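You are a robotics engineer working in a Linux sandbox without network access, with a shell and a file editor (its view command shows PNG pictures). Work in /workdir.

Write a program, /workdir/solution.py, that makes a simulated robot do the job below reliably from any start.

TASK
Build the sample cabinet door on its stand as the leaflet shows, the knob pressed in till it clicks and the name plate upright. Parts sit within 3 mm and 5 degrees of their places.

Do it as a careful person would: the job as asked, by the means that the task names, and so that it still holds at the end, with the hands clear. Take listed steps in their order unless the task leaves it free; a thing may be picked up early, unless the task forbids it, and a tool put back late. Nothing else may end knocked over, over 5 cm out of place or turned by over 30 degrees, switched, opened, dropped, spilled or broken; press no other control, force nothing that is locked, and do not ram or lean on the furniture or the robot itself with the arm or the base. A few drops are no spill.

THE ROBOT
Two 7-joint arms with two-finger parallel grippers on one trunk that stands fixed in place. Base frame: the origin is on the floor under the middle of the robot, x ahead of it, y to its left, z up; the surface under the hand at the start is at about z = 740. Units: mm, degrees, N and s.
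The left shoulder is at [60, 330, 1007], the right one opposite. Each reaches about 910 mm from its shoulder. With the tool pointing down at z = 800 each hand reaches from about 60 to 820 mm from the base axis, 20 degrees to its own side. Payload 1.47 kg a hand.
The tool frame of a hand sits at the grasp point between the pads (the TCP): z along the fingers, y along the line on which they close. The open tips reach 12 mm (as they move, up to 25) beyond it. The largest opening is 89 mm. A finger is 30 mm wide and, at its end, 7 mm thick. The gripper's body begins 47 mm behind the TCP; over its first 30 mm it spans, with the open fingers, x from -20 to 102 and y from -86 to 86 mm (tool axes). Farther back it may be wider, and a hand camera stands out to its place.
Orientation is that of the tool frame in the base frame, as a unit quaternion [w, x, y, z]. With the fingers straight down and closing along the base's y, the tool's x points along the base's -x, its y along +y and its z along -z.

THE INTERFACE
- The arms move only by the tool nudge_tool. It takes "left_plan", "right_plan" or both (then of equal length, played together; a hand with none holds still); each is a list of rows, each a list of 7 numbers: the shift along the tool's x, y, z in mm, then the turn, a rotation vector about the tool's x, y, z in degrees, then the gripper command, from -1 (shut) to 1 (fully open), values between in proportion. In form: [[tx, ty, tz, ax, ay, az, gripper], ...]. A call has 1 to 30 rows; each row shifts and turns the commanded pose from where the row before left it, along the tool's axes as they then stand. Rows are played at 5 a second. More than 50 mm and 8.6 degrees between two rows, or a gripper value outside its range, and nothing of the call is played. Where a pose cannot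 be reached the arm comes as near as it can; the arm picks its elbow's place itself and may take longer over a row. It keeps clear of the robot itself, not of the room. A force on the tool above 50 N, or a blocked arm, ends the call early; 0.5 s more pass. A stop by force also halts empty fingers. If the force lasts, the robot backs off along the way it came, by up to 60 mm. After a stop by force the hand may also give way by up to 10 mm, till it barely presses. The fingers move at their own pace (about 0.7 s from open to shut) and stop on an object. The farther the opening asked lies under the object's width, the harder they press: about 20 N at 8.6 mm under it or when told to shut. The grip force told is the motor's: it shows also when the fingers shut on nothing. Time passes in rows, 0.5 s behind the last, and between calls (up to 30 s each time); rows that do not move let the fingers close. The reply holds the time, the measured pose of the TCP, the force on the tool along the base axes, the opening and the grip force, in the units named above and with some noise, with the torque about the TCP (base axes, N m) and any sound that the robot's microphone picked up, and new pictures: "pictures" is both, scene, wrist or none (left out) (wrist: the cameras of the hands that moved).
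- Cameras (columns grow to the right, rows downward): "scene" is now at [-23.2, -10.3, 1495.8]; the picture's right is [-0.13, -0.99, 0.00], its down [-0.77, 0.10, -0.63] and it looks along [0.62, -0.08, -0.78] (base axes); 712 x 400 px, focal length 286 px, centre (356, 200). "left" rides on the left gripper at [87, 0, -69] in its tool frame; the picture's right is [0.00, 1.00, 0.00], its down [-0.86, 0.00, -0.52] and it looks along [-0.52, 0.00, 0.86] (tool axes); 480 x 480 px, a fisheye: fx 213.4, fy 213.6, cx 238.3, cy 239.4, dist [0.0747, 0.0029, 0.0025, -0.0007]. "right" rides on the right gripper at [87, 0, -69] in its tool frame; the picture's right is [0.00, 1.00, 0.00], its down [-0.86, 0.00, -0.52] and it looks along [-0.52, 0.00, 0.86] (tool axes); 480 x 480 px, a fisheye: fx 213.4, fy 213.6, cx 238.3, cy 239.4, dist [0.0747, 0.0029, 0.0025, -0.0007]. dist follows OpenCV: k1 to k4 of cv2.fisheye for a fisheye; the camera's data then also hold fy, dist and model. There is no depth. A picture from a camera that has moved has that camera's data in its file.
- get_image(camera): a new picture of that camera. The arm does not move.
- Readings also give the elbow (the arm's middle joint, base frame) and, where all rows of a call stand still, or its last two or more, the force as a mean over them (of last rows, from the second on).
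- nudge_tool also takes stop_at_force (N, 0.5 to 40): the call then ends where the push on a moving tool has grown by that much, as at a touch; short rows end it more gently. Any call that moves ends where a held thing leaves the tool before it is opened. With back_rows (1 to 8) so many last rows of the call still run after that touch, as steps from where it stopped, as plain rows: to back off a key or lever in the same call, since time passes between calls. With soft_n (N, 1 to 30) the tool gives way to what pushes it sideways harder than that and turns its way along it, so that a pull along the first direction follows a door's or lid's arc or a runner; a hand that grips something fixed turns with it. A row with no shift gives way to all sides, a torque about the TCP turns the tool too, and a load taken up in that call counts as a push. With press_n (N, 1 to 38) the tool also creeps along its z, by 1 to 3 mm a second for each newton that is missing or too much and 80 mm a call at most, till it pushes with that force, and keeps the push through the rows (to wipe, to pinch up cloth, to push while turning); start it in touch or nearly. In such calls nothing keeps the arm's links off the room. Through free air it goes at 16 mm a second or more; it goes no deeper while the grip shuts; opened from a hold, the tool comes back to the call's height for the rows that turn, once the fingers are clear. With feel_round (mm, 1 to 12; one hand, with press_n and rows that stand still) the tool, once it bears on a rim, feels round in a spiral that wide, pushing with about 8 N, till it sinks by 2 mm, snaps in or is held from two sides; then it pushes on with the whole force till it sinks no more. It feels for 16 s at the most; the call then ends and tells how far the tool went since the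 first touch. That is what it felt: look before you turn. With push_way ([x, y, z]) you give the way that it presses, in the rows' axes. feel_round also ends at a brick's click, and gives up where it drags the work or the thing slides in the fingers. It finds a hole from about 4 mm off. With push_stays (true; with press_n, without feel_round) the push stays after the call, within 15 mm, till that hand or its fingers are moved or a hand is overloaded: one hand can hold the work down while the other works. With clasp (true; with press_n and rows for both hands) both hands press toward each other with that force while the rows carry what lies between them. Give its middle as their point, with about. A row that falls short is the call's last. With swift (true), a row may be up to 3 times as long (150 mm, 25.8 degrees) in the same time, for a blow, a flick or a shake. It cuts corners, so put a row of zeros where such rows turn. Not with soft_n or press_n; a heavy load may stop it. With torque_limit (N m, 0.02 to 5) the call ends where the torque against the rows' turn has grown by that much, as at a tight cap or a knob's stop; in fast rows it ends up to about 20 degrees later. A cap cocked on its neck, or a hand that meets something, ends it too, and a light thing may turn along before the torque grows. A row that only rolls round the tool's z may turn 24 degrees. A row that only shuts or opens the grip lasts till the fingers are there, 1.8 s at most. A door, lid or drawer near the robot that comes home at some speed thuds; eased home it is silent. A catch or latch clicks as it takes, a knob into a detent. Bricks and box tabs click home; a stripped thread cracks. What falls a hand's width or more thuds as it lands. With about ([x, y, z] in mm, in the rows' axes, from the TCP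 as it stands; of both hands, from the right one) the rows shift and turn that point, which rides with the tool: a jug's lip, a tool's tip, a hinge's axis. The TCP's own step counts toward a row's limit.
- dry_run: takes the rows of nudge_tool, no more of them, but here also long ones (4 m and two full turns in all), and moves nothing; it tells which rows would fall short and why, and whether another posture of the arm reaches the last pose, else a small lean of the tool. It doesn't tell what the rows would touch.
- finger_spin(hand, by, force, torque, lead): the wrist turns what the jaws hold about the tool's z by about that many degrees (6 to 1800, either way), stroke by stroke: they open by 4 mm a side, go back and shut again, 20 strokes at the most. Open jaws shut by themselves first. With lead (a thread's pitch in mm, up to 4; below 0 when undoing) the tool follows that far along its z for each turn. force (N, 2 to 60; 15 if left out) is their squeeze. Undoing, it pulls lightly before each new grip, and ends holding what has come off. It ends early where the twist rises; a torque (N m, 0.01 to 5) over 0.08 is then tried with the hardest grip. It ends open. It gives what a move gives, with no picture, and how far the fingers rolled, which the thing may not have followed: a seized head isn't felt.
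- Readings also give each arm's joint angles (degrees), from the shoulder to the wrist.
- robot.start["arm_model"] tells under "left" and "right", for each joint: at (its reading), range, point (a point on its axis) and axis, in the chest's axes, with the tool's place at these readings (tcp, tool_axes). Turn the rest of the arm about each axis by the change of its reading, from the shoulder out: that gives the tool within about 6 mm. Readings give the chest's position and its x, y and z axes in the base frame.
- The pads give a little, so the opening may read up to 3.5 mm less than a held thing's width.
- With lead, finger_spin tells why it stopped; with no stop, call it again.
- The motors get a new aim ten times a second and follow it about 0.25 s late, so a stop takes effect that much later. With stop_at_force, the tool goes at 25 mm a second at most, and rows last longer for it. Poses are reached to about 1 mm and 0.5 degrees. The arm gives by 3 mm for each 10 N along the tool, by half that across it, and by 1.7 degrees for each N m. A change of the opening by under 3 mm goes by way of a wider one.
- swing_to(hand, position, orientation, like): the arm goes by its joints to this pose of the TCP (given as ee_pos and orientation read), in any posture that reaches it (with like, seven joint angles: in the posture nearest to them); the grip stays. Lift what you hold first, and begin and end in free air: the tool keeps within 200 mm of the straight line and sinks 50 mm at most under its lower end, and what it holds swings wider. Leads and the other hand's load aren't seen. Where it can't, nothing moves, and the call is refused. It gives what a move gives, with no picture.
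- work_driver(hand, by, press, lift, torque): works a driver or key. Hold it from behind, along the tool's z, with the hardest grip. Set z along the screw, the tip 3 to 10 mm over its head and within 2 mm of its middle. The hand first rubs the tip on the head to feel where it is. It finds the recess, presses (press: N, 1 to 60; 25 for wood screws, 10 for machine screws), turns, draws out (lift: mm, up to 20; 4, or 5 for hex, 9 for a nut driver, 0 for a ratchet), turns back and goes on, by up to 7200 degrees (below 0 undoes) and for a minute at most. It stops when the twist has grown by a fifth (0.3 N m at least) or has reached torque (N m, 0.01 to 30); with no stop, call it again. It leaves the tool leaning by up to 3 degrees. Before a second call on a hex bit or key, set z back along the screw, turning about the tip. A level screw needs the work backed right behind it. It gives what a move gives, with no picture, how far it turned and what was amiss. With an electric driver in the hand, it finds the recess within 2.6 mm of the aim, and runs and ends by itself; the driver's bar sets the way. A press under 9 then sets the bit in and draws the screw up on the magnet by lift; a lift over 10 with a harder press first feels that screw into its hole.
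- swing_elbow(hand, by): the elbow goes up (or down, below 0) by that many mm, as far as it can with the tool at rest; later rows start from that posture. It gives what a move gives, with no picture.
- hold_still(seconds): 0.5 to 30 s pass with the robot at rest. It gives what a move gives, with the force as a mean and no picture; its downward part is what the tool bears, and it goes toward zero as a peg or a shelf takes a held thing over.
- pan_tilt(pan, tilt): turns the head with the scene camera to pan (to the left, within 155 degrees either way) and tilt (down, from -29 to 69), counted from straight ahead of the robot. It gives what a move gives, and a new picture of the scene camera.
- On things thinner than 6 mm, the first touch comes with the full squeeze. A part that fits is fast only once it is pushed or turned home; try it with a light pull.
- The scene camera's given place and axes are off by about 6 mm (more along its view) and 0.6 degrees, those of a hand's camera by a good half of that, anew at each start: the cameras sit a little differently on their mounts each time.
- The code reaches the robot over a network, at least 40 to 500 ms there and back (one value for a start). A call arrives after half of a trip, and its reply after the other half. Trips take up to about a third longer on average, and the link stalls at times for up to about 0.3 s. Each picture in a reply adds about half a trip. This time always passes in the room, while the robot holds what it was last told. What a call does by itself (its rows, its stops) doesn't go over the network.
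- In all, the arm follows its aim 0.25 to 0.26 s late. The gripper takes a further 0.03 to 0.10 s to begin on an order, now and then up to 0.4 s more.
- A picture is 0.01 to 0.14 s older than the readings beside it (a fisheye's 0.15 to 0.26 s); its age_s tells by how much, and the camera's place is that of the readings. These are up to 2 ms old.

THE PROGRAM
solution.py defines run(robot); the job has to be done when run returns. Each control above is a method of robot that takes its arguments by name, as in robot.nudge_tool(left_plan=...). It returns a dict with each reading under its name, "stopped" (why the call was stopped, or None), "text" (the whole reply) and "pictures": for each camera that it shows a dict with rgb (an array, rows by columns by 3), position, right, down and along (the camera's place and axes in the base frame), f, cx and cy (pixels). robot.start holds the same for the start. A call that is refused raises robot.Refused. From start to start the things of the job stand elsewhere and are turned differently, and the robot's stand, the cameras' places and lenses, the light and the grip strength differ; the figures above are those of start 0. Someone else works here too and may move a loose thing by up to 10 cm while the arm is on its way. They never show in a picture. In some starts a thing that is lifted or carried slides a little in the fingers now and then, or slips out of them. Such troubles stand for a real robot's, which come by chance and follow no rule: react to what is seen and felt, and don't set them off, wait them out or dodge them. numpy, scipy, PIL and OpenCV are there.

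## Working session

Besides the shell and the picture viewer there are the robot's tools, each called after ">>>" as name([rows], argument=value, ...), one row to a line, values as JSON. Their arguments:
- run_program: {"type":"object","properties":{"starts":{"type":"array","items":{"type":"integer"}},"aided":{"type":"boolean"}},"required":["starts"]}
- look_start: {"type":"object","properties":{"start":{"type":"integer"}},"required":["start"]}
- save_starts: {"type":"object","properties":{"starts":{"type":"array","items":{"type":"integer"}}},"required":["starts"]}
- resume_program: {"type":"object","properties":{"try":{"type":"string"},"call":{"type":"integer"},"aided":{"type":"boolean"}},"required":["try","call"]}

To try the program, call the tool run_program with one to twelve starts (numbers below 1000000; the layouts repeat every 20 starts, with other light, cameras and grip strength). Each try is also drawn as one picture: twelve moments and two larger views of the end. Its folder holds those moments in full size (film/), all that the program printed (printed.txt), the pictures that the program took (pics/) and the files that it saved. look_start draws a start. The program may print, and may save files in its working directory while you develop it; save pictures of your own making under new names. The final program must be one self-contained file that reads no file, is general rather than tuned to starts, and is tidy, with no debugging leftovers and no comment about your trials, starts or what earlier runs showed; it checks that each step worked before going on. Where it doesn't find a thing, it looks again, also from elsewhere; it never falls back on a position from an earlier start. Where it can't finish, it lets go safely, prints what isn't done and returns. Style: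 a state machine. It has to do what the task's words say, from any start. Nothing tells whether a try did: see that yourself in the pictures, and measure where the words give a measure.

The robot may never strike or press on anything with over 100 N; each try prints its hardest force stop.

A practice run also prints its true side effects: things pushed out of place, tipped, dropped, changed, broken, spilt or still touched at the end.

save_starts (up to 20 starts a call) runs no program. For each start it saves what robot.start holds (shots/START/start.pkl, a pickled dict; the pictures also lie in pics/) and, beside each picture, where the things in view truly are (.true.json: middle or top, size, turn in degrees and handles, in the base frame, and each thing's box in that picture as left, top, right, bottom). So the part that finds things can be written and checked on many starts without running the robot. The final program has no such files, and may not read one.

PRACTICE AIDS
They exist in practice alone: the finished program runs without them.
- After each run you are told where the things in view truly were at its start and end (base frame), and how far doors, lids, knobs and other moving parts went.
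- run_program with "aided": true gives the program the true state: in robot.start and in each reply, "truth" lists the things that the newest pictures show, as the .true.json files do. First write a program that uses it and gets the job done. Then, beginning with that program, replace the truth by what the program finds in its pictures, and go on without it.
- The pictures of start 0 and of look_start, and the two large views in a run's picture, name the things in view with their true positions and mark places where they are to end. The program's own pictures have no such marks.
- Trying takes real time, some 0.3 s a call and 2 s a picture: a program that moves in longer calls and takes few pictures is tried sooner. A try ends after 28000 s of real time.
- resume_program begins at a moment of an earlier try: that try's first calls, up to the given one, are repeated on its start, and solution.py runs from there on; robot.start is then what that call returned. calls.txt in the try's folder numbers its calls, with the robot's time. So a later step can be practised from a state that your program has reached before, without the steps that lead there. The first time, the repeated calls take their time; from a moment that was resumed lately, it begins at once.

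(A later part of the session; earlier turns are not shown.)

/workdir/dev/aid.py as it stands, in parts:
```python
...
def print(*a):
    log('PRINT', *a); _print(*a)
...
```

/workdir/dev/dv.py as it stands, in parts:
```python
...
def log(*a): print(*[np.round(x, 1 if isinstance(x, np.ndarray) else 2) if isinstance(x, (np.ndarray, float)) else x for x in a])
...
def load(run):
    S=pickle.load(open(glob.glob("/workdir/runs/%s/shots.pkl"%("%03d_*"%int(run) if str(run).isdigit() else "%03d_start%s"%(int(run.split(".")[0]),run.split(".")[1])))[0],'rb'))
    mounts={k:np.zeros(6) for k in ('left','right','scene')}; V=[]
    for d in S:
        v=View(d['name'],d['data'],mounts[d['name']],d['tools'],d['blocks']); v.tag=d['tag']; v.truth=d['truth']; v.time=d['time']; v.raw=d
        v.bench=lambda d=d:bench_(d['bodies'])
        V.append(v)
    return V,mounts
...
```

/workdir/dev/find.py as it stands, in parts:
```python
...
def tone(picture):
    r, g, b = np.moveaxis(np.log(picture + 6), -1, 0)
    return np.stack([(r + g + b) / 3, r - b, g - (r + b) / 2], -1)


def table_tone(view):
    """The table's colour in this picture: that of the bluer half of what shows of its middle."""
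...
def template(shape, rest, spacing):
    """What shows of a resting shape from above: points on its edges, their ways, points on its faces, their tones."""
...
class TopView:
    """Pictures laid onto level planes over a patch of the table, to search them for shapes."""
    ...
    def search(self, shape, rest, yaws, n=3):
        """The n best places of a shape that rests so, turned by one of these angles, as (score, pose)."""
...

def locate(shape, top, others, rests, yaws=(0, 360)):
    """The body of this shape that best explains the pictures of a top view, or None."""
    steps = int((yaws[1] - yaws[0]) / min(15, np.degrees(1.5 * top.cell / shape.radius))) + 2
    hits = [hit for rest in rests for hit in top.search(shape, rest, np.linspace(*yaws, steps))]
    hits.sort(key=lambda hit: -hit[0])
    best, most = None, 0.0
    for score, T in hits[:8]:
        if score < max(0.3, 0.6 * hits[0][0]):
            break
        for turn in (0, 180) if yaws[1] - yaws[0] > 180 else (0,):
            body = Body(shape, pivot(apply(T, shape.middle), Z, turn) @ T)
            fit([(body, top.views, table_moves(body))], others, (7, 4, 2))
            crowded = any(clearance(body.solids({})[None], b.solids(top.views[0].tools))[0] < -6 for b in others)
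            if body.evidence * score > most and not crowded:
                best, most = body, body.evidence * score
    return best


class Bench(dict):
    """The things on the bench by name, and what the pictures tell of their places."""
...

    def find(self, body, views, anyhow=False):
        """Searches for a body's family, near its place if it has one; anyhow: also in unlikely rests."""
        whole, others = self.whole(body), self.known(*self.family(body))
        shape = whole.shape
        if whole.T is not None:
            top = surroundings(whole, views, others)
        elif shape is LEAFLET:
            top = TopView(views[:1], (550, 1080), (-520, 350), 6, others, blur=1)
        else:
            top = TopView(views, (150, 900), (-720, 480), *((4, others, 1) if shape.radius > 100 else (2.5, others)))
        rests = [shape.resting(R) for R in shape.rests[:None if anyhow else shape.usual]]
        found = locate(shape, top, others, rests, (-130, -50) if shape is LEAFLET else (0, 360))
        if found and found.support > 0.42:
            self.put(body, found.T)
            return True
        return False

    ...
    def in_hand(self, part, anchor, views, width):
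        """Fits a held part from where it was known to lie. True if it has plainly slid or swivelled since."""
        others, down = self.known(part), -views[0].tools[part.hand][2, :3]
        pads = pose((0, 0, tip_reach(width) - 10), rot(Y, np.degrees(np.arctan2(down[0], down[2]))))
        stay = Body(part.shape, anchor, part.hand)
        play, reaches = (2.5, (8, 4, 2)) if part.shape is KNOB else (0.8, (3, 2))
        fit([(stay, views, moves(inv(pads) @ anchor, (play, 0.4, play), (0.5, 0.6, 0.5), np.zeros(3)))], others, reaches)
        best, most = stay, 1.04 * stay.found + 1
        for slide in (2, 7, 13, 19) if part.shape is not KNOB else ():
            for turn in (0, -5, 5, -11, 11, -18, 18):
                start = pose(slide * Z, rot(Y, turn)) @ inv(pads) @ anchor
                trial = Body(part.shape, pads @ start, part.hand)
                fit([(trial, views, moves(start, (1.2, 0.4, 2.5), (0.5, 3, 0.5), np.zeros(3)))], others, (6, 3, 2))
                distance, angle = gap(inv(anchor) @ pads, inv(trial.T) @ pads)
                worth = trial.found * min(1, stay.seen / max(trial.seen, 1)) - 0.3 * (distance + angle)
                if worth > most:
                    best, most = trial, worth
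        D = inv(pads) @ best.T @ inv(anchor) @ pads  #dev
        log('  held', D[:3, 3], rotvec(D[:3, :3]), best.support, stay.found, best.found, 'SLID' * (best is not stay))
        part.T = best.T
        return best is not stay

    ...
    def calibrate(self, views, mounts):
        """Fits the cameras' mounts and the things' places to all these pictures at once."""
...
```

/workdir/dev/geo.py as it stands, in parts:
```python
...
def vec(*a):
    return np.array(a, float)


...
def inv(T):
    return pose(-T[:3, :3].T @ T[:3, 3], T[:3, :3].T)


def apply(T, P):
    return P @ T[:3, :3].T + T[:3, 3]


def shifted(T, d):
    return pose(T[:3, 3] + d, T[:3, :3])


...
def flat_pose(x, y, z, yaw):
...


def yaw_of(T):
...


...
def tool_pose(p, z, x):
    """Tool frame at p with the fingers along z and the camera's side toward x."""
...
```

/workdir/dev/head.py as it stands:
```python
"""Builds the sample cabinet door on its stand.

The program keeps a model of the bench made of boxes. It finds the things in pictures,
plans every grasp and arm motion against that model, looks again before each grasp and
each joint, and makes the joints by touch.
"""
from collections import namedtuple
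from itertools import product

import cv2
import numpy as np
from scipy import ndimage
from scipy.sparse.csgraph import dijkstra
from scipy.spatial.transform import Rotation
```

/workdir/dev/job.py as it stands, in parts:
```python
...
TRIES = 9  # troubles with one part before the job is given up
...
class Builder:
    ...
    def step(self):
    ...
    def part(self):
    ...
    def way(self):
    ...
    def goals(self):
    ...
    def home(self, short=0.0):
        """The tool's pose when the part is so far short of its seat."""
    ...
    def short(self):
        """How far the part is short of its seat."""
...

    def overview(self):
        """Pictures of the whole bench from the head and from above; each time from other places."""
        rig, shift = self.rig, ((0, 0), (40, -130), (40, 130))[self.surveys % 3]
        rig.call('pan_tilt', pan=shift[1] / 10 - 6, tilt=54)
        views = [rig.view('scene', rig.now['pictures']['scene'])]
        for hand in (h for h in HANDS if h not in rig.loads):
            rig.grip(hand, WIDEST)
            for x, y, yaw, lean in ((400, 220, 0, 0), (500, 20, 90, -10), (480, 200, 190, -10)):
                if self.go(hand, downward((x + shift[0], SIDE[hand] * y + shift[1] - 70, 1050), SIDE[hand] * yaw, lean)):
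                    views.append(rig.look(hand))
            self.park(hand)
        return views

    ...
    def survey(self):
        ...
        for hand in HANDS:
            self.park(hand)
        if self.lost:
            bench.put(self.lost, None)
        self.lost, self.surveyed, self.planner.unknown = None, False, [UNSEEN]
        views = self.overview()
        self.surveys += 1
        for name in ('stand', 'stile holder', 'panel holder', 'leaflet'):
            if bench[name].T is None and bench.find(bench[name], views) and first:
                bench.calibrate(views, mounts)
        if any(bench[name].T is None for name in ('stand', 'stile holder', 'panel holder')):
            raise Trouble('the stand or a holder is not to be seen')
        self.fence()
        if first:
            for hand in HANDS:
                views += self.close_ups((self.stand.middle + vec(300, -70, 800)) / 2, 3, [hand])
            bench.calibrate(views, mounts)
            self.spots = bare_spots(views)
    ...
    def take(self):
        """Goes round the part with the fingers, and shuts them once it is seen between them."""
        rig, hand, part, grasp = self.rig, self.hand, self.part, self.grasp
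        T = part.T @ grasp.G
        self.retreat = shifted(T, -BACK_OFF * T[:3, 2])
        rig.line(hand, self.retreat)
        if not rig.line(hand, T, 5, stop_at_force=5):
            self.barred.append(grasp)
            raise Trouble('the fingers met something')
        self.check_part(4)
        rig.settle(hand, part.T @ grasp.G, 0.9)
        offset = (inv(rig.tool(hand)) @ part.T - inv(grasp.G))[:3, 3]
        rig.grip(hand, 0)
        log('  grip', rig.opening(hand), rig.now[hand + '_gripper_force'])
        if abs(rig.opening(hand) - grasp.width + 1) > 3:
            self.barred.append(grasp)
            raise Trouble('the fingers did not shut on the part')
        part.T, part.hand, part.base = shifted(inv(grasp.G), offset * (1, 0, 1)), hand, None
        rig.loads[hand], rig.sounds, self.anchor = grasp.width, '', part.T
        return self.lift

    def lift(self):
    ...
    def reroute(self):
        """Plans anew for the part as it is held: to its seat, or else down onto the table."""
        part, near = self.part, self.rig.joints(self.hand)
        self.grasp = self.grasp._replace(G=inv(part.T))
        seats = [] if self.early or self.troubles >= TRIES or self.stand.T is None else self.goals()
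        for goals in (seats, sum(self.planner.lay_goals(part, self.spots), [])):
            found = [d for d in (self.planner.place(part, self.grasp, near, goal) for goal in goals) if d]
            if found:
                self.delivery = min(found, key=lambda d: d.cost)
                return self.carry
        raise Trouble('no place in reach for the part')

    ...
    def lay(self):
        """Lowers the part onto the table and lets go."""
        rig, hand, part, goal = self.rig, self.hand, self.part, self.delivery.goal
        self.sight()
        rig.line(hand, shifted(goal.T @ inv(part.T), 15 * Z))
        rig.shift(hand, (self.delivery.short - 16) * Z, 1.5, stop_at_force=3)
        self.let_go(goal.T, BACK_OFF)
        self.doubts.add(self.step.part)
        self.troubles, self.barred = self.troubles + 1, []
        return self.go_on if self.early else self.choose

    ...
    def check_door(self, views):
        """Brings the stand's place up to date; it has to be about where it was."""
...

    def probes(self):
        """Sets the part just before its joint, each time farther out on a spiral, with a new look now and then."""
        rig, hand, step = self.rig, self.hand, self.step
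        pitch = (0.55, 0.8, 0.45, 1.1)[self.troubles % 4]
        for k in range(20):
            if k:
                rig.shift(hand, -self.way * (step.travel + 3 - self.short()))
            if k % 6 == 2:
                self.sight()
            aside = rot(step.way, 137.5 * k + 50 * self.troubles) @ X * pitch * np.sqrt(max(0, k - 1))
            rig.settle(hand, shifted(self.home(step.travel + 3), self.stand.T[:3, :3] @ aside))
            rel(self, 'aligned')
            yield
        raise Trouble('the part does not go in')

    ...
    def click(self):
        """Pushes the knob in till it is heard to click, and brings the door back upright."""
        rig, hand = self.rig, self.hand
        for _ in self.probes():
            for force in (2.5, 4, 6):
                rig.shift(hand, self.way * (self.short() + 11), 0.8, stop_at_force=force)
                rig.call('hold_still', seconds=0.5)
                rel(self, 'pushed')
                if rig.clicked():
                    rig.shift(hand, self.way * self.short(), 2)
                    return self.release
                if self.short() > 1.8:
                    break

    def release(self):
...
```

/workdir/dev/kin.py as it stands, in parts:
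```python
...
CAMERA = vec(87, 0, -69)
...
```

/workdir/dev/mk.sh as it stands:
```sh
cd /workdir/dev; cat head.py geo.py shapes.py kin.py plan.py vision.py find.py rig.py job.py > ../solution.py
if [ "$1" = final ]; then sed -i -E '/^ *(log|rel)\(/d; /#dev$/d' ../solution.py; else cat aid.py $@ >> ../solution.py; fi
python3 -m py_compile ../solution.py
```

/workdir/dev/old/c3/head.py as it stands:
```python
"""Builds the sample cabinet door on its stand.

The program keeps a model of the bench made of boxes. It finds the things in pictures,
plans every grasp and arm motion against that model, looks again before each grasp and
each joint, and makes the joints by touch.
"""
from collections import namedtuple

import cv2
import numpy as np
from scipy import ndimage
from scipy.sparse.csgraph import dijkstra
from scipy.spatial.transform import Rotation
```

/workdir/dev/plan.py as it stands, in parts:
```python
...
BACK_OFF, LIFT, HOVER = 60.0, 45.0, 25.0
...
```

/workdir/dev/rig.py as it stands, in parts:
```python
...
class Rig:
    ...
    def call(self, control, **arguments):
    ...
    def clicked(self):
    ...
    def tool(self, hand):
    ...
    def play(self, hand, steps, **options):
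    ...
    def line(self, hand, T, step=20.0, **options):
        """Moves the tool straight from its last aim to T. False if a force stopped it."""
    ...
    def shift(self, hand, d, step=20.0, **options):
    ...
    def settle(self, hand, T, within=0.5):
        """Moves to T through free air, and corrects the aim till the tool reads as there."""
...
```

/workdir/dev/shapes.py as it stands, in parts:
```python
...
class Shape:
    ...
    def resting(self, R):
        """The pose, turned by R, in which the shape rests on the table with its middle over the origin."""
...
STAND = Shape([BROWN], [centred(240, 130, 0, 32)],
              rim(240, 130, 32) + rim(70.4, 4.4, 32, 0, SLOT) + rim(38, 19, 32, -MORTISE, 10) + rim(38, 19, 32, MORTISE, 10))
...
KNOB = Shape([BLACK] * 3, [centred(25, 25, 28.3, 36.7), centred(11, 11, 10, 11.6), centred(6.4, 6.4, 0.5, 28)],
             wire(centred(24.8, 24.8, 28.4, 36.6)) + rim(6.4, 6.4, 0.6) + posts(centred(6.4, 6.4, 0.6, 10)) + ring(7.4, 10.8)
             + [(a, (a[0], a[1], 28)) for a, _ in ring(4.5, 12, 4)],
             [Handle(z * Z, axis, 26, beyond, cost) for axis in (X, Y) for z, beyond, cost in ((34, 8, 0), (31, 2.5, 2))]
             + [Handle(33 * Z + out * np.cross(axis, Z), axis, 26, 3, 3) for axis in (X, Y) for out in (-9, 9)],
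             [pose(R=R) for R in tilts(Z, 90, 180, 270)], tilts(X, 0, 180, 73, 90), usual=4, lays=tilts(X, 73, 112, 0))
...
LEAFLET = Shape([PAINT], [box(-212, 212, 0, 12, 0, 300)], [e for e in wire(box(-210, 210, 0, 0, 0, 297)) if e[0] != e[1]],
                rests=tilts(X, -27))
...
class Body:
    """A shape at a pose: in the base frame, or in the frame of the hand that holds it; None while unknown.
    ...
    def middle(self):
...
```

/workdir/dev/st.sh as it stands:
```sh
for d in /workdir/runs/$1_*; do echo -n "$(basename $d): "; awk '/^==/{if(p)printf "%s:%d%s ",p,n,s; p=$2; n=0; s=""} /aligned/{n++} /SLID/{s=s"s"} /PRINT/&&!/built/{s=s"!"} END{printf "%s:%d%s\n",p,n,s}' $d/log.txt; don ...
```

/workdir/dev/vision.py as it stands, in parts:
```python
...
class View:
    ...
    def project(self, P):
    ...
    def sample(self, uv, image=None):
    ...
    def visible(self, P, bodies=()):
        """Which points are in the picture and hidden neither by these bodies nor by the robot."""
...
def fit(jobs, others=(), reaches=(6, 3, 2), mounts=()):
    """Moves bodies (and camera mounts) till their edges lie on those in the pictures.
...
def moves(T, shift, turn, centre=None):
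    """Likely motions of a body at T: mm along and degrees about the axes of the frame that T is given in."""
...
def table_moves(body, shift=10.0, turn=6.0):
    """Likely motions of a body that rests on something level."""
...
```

```bash
cd /workdir/dev; python3 - <<'E'
s=open('find.py').read()
s=s.replace('''        play, reaches = (2.5, (8, 4, 2)) if part.shape is KNOB else (0.8, (3, 2))
        fit([(stay, views, moves(inv(pads) @ anchor, (play, 0.4, play), (0.5, 0.6, 0.5), np.zeros(3)))], others, reaches)
''','''        if part.shape is KNOB:
            sight = tool_pose(stay.middle, stay.middle - CAMERA, X)
            fit([(stay, views[:1], moves(inv(sight) @ anchor, (2, 0.3, 0), (0, 0, 0)))], others, (7, 4, 3))
        else:
            fit([(stay, views, moves(inv(pads) @ anchor, (0.8, 0.4, 0.8), (0.5, 0.6, 0.5), np.zeros(3)))], others, (3, 2))
''')
open('find.py','w').write(s)
E
python3 t17.py 23.20 23.26 23.34 24.21 24.32 24.34 24.35 26.27 26.28 26.29 26.30 26.33 26.36
```

```text
 23.20 [ 0.7 -0.7]: #80 [-0.1 -0.1] s0.60 -1.2>-1.0; #82 [-0.9 -1. ] s0.90 -0.3>1.0; #84 [-1.1 -1.1] s0.88 -0.3>1.3; 
 23.26 [-0.5 -0.9]: #72 [0.8 0.7] s0.52 2.3>1.9; #74 [1.  0.8] s0.43 2.6>2.1; #76 [1.1 0.8] s0.43 2.7>2.2; 
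 23.34 [-1.  -0.3]: #96 [-0.3 -0.3] s0.61 0.0>-0.1; #98 [0.8 0.6] s0.65 -2.6>-2.2; #100 [1.1 0.9] s0.86 -2.7>-2.1; 
 23.34 [-1.  -0.3]: #116 [-1.  -0.8] s0.57 0.5>-0.1; #118 [-0.4 -0.3] s0.42 -11.7>-12.0; #120 [0.2 0.2] s0.00 -11.6>-11.5; 
 24.21 [ 0.9 -0.5]: #102 [-0.2 -0.2] s0.72 -0.1>0.2; #104 [0.1 0.1] s0.61 -0.0>-0.2; #106 [0.1 0.1] s0.73 -0.3>-0.4; 
 24.32 [-0.  1.]: #96 [-0.2 -0.2] s0.69 -0.3>-0.5; #98 [0.8 0.9] s0.67 -0.2>0.7; 
 24.32 [ 1.  -0.3]: #104 [-0.2 -0.2] s0.58 0.2>0.4; #106 [0.5 0.5] s0.53 0.4>-0.2; #108 [0.7 0.9] s0.60 0.4>-0.6; 
 24.34 [ 1.  -0.3]: #118 [-0.7 -0.8] s0.57 -0.6>0.3; #120 [-0.5 -0.6] s0.71 -0.6>0.1; #122 [-0.5 -0.6] s0.72 -0.5>0.1; 
 24.35 [-0.5 -0.9]: #97 [-0.5 -0.4] s0.64 0.2>0.4; #99 [0.5 0.4] s0.63 -0.8>-1.0; #101 [0.7 0.6] s0.56 -0.6>-0.9; 
 26.27 [ 0.7 -0.7]: #23 [-0. -0.] s0.57 -0.4>-0.3; #25 [-0.9 -0.9] s0.65 -0.4>0.9; 
 26.27 [ 1.  -0.3]: #90 [-0.1 -0.1] s0.61 -1.0>-0.9; #92 [0.5 0.5] s0.71 -0.2>-0.8; #94 [0.6 0.7] s0.78 -0.3>-1.1; 
 26.28 [ 0.7 -0.7]: #72 [0.5 0.5] s0.57 3.2>2.5; #74 [1.5 1.5] s0.57 3.2>1.0; #76 [1.5 1.5] s0.57 3.0>0.8; 
 26.28 [ 1.  -0.3]: #112 [-0. -0.] s0.63 -0.9>-0.9; #114 [-0.2 -0.2] s0.59 -0.7>-0.4; #116 [-0.2 -0.2] s0.63 -0.3>-0.1; 
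 26.28 [ 1.  -0.3]: #168 [-0.2 -0.2] s0.69 0.1>0.3; #170 [-0.2 -0.2] s0.67 -0.7>-0.4; #172 [-0.1 -0.1] s0.67 -0.2>-0.0; 
 26.29 [-0.5 -0.9]: #23 [-0.2 -0.2] s0.51 0.2>0.3; #25 [0.1 0.1] s0.65 0.2>0.2; 
 26.29 [ 1.  -0.3]: #90 [0.2 0.3] s0.71 0.4>0.1; #92 [0.3 0.3] s0.67 0.6>0.2; #94 [0.2 0.2] s0.68 0.5>0.2; 
 26.30 [-0.5 -0.9]: #72 [0.3 0.2] s0.49 -1.2>-1.3; #74 [0.3 0.3] s0.61 -0.9>-1.0; #76 [0.4 0.3] s0.59 -0.6>-0.8; 
 26.33 [ 0.7 -0.7]: #77 [-0.3 -0.3] s0.63 0.3>0.7; #79 [0.1 0.1] s0.67 0.1>-0.1; #81 [0. 0.] s0.73 0.5>0.5; 
 26.36 [ 0. -1.]: #17 [-0.2 -0.2] s0.68 2.0>2.2; #19 [-0.1 -0.1] s0.67 2.2>2.3; 
 26.36 [-0.5 -0.9]: #84 [-1.3 -1. ] s0.55 -1.3>-0.7; #86 [-1.7 -1.4] s0.59 -0.5>0.3; #88 [-1.5 -1.2] s0.55 -1.3>-0.6; 
```

```bash
cd /workdir/dev; cat > e9.py <<'E'
def experiment(b):
    state=b.survey
    while state!=b.click:
        try: state=state()
        except Trouble as t: print(t); state=b.recover
    rig,hand=b.rig,b.hand; R=b.stand.T[:3,:3]
    def path(offsets,**kw):
        T=rig.aims[hand]; way=[shifted(T,R@vec(*o)) for o in [(0,0,0)]+list(offsets)]
        steps=[np.r_[D[:3,3],0,0,0] for D in (inv(p)@q for p,q in zip(way,way[1:]))]
        stopped=any(rig.play(hand,steps[k:k+30],**kw)['stopped'] for k in range(0,len(steps),30))
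        rig.aims[hand]=rig.tool(hand) if stopped else way[-1]; return stopped
    def push(f,**kw): return rig.shift(hand,b.way*(b.short()+0.5),0.8,stop_at_force=f,**kw)
    def where():
        D=inv(b.stand.T)@rig.tool(hand)@b.part.T@inv(b.seat); return apply(D,b.seat[:3,3])-b.seat[:3,3]
    for dx,dz in ((0,0),(1.2,0),(0,1.2),(-1.2,0),(0,-1.2),(0.5,2.4),(-0.5,-2.4),(-1,1),(1,-1)):
        for s in 'BCSH':
            rig.settle(hand,shifted(b.home(13),R@vec(dx,0,dz))); extra=''
            if s=='H':
                t=np.linspace(0,1,60)[1:]; r=np.minimum(1,t*6)*1.2
                extra=path(np.column_stack([r*np.cos(t*40),2+t*11,r*np.sin(t*40)]),stop_at_force=3); a=b.short(); push(3)
            else:
                push(2.5); a=b.short()
                if a>1.8:
                    if s=='B': push(5)
                    if s=='S':
                        try: push(4,soft_n=1)
                        except Refusal as e: log('refused',e)
                    if s=='C':
                        t=np.sqrt(np.linspace(0,1,60)[1:]); r=t*2.8
                        extra=path(np.column_stack([r*np.cos(t*22),0*t+0.5,r*np.sin(t*22)]),stop_at_force=2.5); push(3)
            rig.call('hold_still',seconds=0.5)
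            log('TRIAL',dx,dz,s,a,b.short(),extra,where(),R.T@rig.now[hand+'_contact_force'],rig.clicked())
            if rig.clicked(): return
            rig.shift(hand,-b.way*(20-b.short()),4)
    b.check_door([b.sight()])
E
sh mk.sh e9.py
```

```text
(no output)
```

>>> run_program(starts=[50], aided=true)

```text
start 50: the program ran to its end; ended at 1098 s after 625 calls; force stops 0; side effects: sd knob is still touched; picture: runs/027_start50/film.png
truly, at the start (base frame, mm): sample stand middle [469.0, -124.0, 756.0], turned -94.0 degrees; plain stile middle [534.0, 57.0, 854.0], turned -98.0 degrees; drilled stile middle [491.0, 129.0, 854.0], turned -98.0 degrees; door rail middle [414.0, -364.0, 759.0], turned -109.0 degrees; door rail middle [364.0, -96.0, 759.0], turned -96.0 degrees; door panel middle [584.0, -343.0, 814.0], turned -87.0 degrees; crown moulding middle [304.0, -155.0, 751.0], turned -88.0 degrees; name plate middle [509.0, -348.0, 773.0], turned -87.0 degrees; square knob middle [280.0, 37.0, 758.0], turned -29.0 degrees; panel holder middle [549.0, -345.0, 754.0], turned -87.0 degrees; stile holder middle [481.0, 97.0, 755.0], turned -98.0 degrees; wick cup middle [516.0, -486.0, 769.0], turned -90.0 degrees; slate strip middle [476.0, 237.0, 746.0], turned -87.0 degrees; amber strip middle [526.0, 237.0, 746.0], turned -94.0 degrees; basil pot middle [621.0, -486.0, 791.0], turned -90.0 degrees; pearl strip middle [576.0, 237.0, 746.0], turned -88.0 degrees
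truly, at the end (base frame, mm): sample stand middle [469.0, -124.0, 756.0], turned -94.0 degrees; plain stile middle [484.0, -48.0, 856.0], turned -94.0 degrees; drilled stile middle [474.0, -200.0, 856.0], turned -93.0 degrees; door rail middle [479.0, -124.0, 791.0], turned -94.0 degrees; door rail middle [479.0, -125.0, 943.0], turned -93.0 degrees; door panel middle [479.0, -125.0, 867.0], turned -94.0 degrees; crown moulding middle [479.0, -124.0, 964.0], turned -94.0 degrees; name plate middle [509.0, -348.0, 773.0], turned -87.0 degrees; square knob middle [436.0, -204.0, 916.0], turned 86.0 degrees; panel holder middle [549.0, -345.0, 754.0], turned -87.0 degrees; wick cup middle [516.0, -486.0, 769.0], turned -90.0 degrees; stile holder middle [481.0, 97.0, 755.0], turned -98.0 degrees; basil pot middle [621.0, -486.0, 791.0], turned -90.0 degrees; leaflet middle [803.0, -121.0, 873.0], turned -108.0 degrees; wick cup middle [516.0, -568.0, 769.0], turned -90.0 degrees; black strip middle [491.0, 377.0, 746.0], turned -88.0 degrees
```

```bash
cd /workdir; grep -E "TRIAL|refused" runs/027_start50/log.txt | sed 's/  */ /g; s/TRIAL //; s/False$//' | cut -c1-170; sh dev/st.sh 027
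```

```text
0 0 B -0.94 -0.84 [ 0.7 0.8 -0.6] [-1. 0.2 -0.4] 
0 0 C -0.56 -0.47 [-0.4 0.5 -0.8] [-0.9 -0.4 -1. ] 
0 0 S 2.99 0.28 [ 0.4 -0.3 -0.2] [ 0.3 -1.2 -1.1] 
0 0 H -0.14 -0.05 False [-0.6 0. 0.6] [ 0.3 0.9 -1.1] 
1.2 0 B -0.97 -0.87 [ 1.3 0.9 -0.2] [ 0.4 -0.5 -0.7] 
1.2 0 C -0.72 -0.92 [ 0.4 0.9 -0.5] [ 0.3 0. -1.1] 
1.2 0 S -0.79 -0.59 [ 1.5 0.6 -0.7] [-1.4 -0.5 -0.4] 
1.2 0 H -0.16 -0.16 False [1.3 0.1 0.1] [-0.4 0.9 -1.6] 
0 1.2 B 2.07 0.17 [ 0.5 -0.2 -0.2] [-0. -1.3 -3.7] 
0 1.2 C 3.94 3.98 True [-0.9 -4. 0.7] [ 0.5 -2. -2.7] 
0 1.2 S 4.51 4.11 [ 0.1 -4.1 1.2] [ 0.1 -1.8 -0.2] 
0 1.2 H 4.0 3.9 True [ 0.1 -3.9 1. ] [ 0.9 -2.2 -2.7] 
-1.2 0 B 3.35 -0.13 [-1. 0.1 -0.4] [-0.1 -0.9 -0.6] 
-1.2 0 C 3.9 2.6 True [-1.4 -2.6 -0.8] [ 0.5 -0.1 0.4] 
-1.2 0 S -1.28 -1.05 [-0.6 1.1 -0.4] [-0.8 -0.3 -1.3] 
-1.2 0 H 0.24 -0.87 False [-2. 0.8 0.6] [-0.1 -0.2 -1.3] 
0 -1.2 B 0.07 -0.04 [-0.9 0. -1.1] [0.6 0.3 0.1] 
0 -1.2 C 4.15 3.72 True [-0.1 -3.7 -1. ] [ 0.7 -2. 1.2] 
0 -1.2 S 4.34 3.72 [-0.2 -3.7 -1.1] [ 0. -1.8 0.7] 
0 -1.2 H 2.73 1.8 True [ 0.5 -1.7 -1.2] [ 0.3 -0.8 2.2] 
0.5 2.4 B 4.38 3.67 [ 0.5 -3.7 2.3] [ 1.2 -2.6 0. ] 
0.5 2.4 C 4.38 2.78 True [ 0.6 -2.9 -0. ] [-0.3 -0.5 -2.7] 
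0.5 2.4 S 4.42 3.92 [-0.2 -3.9 2.3] [-0.3 -3.6 -0.4] 
0.5 2.4 H 4.43 3.92 True [ 1.4 -3.9 4. ] [-1.1 -2.2 -0.5] 
-0.5 -2.4 B 4.75 4.15 [-0.7 -4.2 -2.6] [-0.5 -2.8 -0.5] 
-0.5 -2.4 C 4.83 4.31 True [-1.4 -4.3 -3.7] [ 0.8 -2. -0.6] 
-0.5 -2.4 S 4.68 4.28 [-1. -4.3 -2.6] [ 1.1 -2.1 -0.3] 
-0.5 -2.4 H 6.66 2.01 True [-2. -2. -0.8] [ 1. -0.1 2.2] 
-1 1 B 0.82 0.82 [ 0. -0.8 0.2] [ 0.2 -0.3 -2.9] 
-1 1 C 4.38 4.09 True [-1.2 -4.1 1.2] [-1.1 -1.9 -3.8] 
-1 1 S 3.55 0.04 [-0.3 -0. 0. ] [ 0. -0.1 -1.3] 
-1 1 H -0.37 -0.37 False [-1.9 0.3 1.1] [-0.5 0.9 -2.5] 
1 -1 B -1.05 -1.15 [ 1. 1.1 -0.9] [-0.6 0.2 -0.1] 
1 -1 C -1.17 -0.96 [ 1.2 1. -0.8] [-1.1 -0.7 -0.1] 
1 -1 S -0.94 -0.74 [ 0.9 0.8 -0.8] [ 0. -0.2 -0.6] 
1 -1 H 2.46 -0.14 True [ 1. 0.3 -0.8] [-0.2 -1.3 2.7] 
027_start50: plain:1 drilled:1 lower:1 panel:1 upper:1 crown:2 knob:0
```

```bash
cd /workdir/dev; python3 - <<'E'
s=open('job.py').read()
s=s.replace('''        """Pushes the knob in till it is heard to click, and brings the door back upright."""
        rig, hand = self.rig, self.hand
        for _ in self.probes():
            for force in (2.5, 4, 6):
''','''        """Pushes the knob in till it is heard to click, and brings the door back upright. Failing that, it is gripped afresh."""
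        rig, hand = self.rig, self.hand
        self.doubts.add(self.step.part)
        for _ in self.probes((0.7, 1, 1.4)):
            for force, short in ((3, np.inf), (5, 2.5), (7, 0)):
''')
s=s.replace("                if self.short() > 1.8:\n                    break\n","                if self.short() > short:\n                    break\n")
s=s.replace("    def probes(self):","    def probes(self, spread=1.0):")
s=s.replace("@ X * pitch * np.sqrt(max(0, k - 1))","@ X * spread * pitch * np.sqrt(max(0, k - 1))")
s=s.replace("""        seats = [] if self.early or self.troubles >= TRIES or self.stand.T is None else self.goals()
""","""        unfit = self.early or self.troubles >= TRIES or self.stand.T is None or self.step.part in self.doubts
        seats = [] if unfit else self.goals()
""")
s=s.replace("""        rig.loads[hand], rig.sounds, self.anchor = grasp.width, '', part.T
""","""        rig.loads[hand], rig.sounds, self.anchor = grasp.width, '', part.T
        self.doubts.discard(self.step.part)
""")
s=s.replace("""        rig.line(hand, shifted(goal.T @ inv(part.T), 15 * Z))
        rig.shift(hand, (self.delivery.short - 16) * Z, 1.5, stop_at_force=3)
""","""        rig.line(hand, shifted(goal.T @ inv(part.T), HOVER * Z))
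        rig.shift(hand, (self.delivery.short - HOVER - 1) * Z, 1.5, stop_at_force=3)
""")
open('job.py','w').write(s)
E
cat t4.py; cat > t18.py <<'E'
from dv import *
for run in sys.argv[1:]:
    V,m=load(run); n=next(k for k in range(1,20) if V[k].name=='scene' or 'overview' not in V[k].tag); views=V[:n]; B=Bench(); print(run,n,end=' ')
    tr={t['name']:t for v in V[:14] for t in v.truth}
    for name in ('stand','stile holder','panel holder','leaflet'):
        whole=B.whole(B[name]); ok=B.find(B[name],views)
        t=tr.get(name if name!='stand' else 'sample stand')
        print(name,ok,ok and t and (B[name].middle[:2]-t['centre'][:2]).round(),end='; ')
        if ok: B.calibrate(views,list(m.values()))
    print()
E
python3 t18.py 26.27 26.29 24.21
```

```text
from dv import *
for run in sys.argv[1:]:
    V,m=load(run); S=V[:7]; TB=truth_of(S); t=time.time(); B=Bench(); o=[]
    for n in ('stand','stile holder','panel holder','leaflet','crown','lower rail','upper rail','knob'):
        if n=='crown': S=V[:13]; B.calibrate(S,list(m.values()))
        ok=B.find(B[n],S)
        if ok and n not in('leaflet','knob'): B.calibrate(S,list(m.values()))
        o.append('%s %.0fs'%(n,time.time()-t)); t=time.time()
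    if B['lower rail'].T[2,2]<0: B['lower rail'],B['upper rail']=B['upper rail'],B['lower rail']
    print(run,*o); print('   ',*['%s %s'%(n,err(B[n],TB[n])) for n in B if n in TB and not B[n].base], B['knob'].T is not None and B['knob'].T[2,2].round(2))
26.27 7 stand False False; stile holder True [-1.  0.]; panel holder True [0. 1.]; leaflet True [-16.   4.]; 
26.29 7 stand False False; stile holder True [1. 1.]; panel holder True [-1. -1.]; leaflet True [-23.  -2.]; 
24.21 7 stand False False; stile holder True [-3.  3.]; panel holder True [0. 0.]; leaflet True [-17.  -1.]; 
```

```bash
cd /workdir/dev; cat > t19.py <<'E'
from dv import *
for run in sys.argv[1:]:
    V,m=load(run); views=V[:7]; B=Bench(); t=[t for v in V[:14] for t in v.truth if t['name']=='sample stand'][0]
    top=TopView(views,(150,900),(-720,480),4,[],1); rest=STAND.resting(np.eye(3))
    hits=top.search(STAND,rest,np.linspace(0,360,int(360/np.degrees(6/STAND.radius))+2))
    print(run,t['centre'],t['yaw'])
    for s,T in hits:
        b=Body(STAND,T); fit([(b,views,table_moves(b))],[],(7,4,2))
        print('  ',round(s,2),T[:2,3],round(yaw_of(T)),b.T[:2,3].round(),round(b.support,2),round(b.evidence,1))
    T=flat_pose(*t['centre'][:2],740,t['yaw']); e,w,f,tn=template(STAND,rest,10)
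    P=apply(T,STAND.middle*(1,1,2)+np.array([[x,y,0] for x in (-60,0,60) for y in(-20,40)]))
    for v in views:
        ok=v.visible(P)
        if ok.any(): print('     ',v.name,np.median(tone(v.sample(v.project(P[ok])[None])[0]),0)-table_tone(v),table_tone(v))
E
python3 t19.py 26.27 26.29 24.21 26.30
```

```text
26.27 [541.0, -93.0, 756.0] 91.0
   0.88 [542. -92.] 92 [540. -92.] 0.42 23.7
   0.32 [558. -12.] -173 [555. -13.] 0.15 -291.4
   0.32 [594. -12.] -173 [595. -10.] 0.18 -248.4
      scene [-0.24  0.62 -0.03] [ 4.54 -0.47  0.  ]
      left [-0.03  0.52 -0.03] [ 4.62 -0.56  0.01]
      left [-0.25  0.64 -0.04] [ 4.58 -0.57  0.01]
      left [-0.19  0.6  -0.04] [ 4.56 -0.58  0.01]
      right [-0.37  0.77 -0.03] [ 4.59 -0.54  0.01]
      right [-0.19  0.57 -0.04] [ 4.62 -0.53  0.01]
      right [-0.27  0.69 -0.04] [ 4.63 -0.57  0.01]
26.29 [539.0, -229.0, 756.0] 90.0
   0.88 [ 538. -228.] 90 [ 535. -232.] 0.39 -5.4
   0.37 [ 554. -152.] -178 [ 554. -151.] 0.18 -265.9
   0.34 [ 582. -152.] -173 [ 585. -150.] 0.17 -264.2
      scene [-0.11  0.58 -0.04] [ 4.5  -0.57  0.01]
      left [-0.05  0.52 -0.03] [ 4.55 -0.56  0.  ]
      left [-0.16  0.58 -0.04] [ 4.52 -0.57  0.  ]
      left [-0.19  0.62 -0.04] [ 4.49 -0.57  0.  ]
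      right [-0.27  0.69 -0.03] [ 4.57 -0.49  0.  ]
      right [-0.19  0.54 -0.03] [ 4.54 -0.48 -0.  ]
      right [-0.37  0.65 -0.04] [ 4.69 -0.48 -0.  ]
24.21 [348.0, 147.0, 756.0] -98.0
   0.85 [346. 148.] -98 [346. 150.] 0.32 -83.3
   0.34 [322.  76.] -5 [324.  74.] 0.12 -311.8
   0.32 [398. 208.] -173 [399. 212.] 0.15 -260.1
      scene [-0.41  0.76 -0.03] [ 4.47 -0.5   0.03]
      left [-0.25  0.64 -0.04] [ 4.49 -0.46  0.03]
      left [-0.2   0.63 -0.04] [ 4.53 -0.49  0.03]
      left [-0.3   0.71 -0.04] [ 4.54 -0.49  0.03]
      right [-0.33  0.66 -0.04] [ 4.49 -0.51  0.04]
      right [-0.25  0.69 -0.04] [ 4.51 -0.53  0.04]
      right [-0.01  0.63 -0.03] [ 4.58 -0.54  0.04]
26.30 [469.0, -124.0, 756.0] -94.0
   0.84 [ 470. -124.] -93 [ 471. -123.] 0.49 114.8
   0.34 [ 450. -200.] 0 [ 450. -201.] 0.15 -300.2
   0.32 [450. -48.] 178 [447. -44.] 0.16 -291.0
      scene [-0.26  0.65 -0.02] [ 4.49 -0.58  0.01]
      left [-0.21  0.61 -0.04] [ 4.54 -0.48 -0.01]
      left [-0.27  0.7  -0.04] [ 4.65 -0.52 -0.01]
      left [-0.34  0.73 -0.04] [ 4.7  -0.51 -0.01]
      right [-0.38  0.79 -0.03] [ 4.64 -0.55 -0.01]
      right [-0.25  0.63 -0.04] [ 4.7  -0.56 -0.01]
      right [-0.28  0.72 -0.04] [ 4.66 -0.58 -0.01]
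```

```bash
cd /workdir/dev; python3 - <<'E'
s=open('find.py').read()
s=s.replace('''def locate(shape, top, others, rests, yaws=(0, 360)):
    """The body of this shape that best explains the pictures of a top view, or None."""
''','''def locate(shape, top, others, rests, yaws=(0, 360), mounts=()):
    """The body of this shape that best explains the pictures of a top view, or None. These mounts may yet be off."""
''')
s=s.replace("    best, most = None, 0.0\n    for score, T in hits[:8]:","    best, most, given = None, 0.0, np.array(mounts)\n    for score, T in hits[:8]:")
s=s.replace('''            fit([(body, top.views, table_moves(body))], others, (7, 4, 2))
''','''            fit([(body, top.views, table_moves(body))], others, (7, 4, 2), mounts)
            for mount, before in zip(mounts, given):
                mount[:] = before
''')
s=s.replace("def find(self, body, views, anyhow=False):","def find(self, body, views, anyhow=False, mounts=()):")
s=s.replace("(-130, -50) if shape is LEAFLET else (0, 360))","(-130, -50) if shape is LEAFLET else (0, 360), mounts)")
s=s.replace("        if found and found.support > 0.42:\n","        self.last = found  #dev\n        if found and found.support > 0.42:\n")
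open('find.py','w').write(s)
s=open('job.py').read()
s=s.replace("""            if bench[name].T is None and bench.find(bench[name], views) and first:
""","""            if bench[name].T is None and bench.find(bench[name], views, mounts=mounts if first else ()) and first:
""")
open('job.py','w').write(s)
s=open('t18.py').read()
s=s.replace("ok=B.find(B[name],views)","ok=B.find(B[name],views,mounts=list(m.values()))").replace("print(name,ok,ok and t and","print(name[:6],ok and round(B.last.support,2),ok and t and round((yaw_of(B[name].T)-t['yaw'])%360),ok and t and")
open('t18.py','w').write(s)
E
python3 t18.py 26.27 26.29 24.21 26.28 26.30 26.33 26.36 24.32 24.34 24.35 23.20 23.26
```

```text
26.27 7 stand 0.82 360 [-0.  1.]; stile  0.81 360 [-0.  1.]; panel  0.79 360 [1. 1.]; leafle 0.79 358 [-24.   8.]; 
26.29 7 stand 0.86 0 [-1. -1.]; stile  0.8 359 [ 1. -0.]; panel  0.83 360 [-0. -0.]; leafle 0.85 2 [-33.   2.]; 
24.21 7 stand 0.82 0 [0. 1.]; stile  0.79 0 [ 0. -1.]; panel  0.81 360 [-0. -0.]; leafle 0.84 1 [-23.  -7.]; 
26.28 7 stand 0.82 0 [ 0. -1.]; stile  0.74 360 [0. 1.]; panel  0.87 0 [ 0. -1.]; leafle 0.84 2 [-11.  -8.]; 
26.30 7 stand 0.84 1 [0. 0.]; stile  0.79 0 [-0. -0.]; panel  0.85 1 [ 1. -0.]; leafle 0.85 358 [-16.  19.]; 
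26.33 7 stand 0.84 0 [ 0. -1.]; stile  0.83 0 [-0. -0.]; panel  0.82 1 [0. 0.]; leafle 0.75 1 [-16.   1.]; 
26.36 7 stand 0.89 360 [-1. -1.]; stile  0.82 360 [ 0. -1.]; panel  0.85 1 [-0. -1.]; leafle 0.79 360 [-17.   4.]; 
24.32 7 stand 0.82 1 [-0.  0.]; stile  0.82 0 [-1. -0.]; panel  0.84 0 [1. 0.]; leafle 0.88 2 [-24.  -1.]; 
24.34 7 stand 0.87 360 [0. 1.]; stile  0.86 0 [-0. -0.]; panel  0.86 1 [ 2. -0.]; leafle 0.89 2 [-27.  -3.]; 
24.35 7 stand 0.83 360 [0. 0.]; stile  0.84 360 [-0.  0.]; panel  0.83 360 [-1.  1.]; leafle 0.87 2 [-30.  -4.]; 
23.20 7 stand 0.84 360 [1. 0.]; stile  0.81 360 [1. 0.]; panel  0.85 360 [ 1. -0.]; leafle 0.87 1 [-37. -15.]; 
23.26 7 stand 0.84 None None; stile  0.79 None None; panel  0.86 None None; leafle 0.73 None None; 
```

```bash
cd /workdir/dev; sh mk.sh
```

```text
(no output)
```

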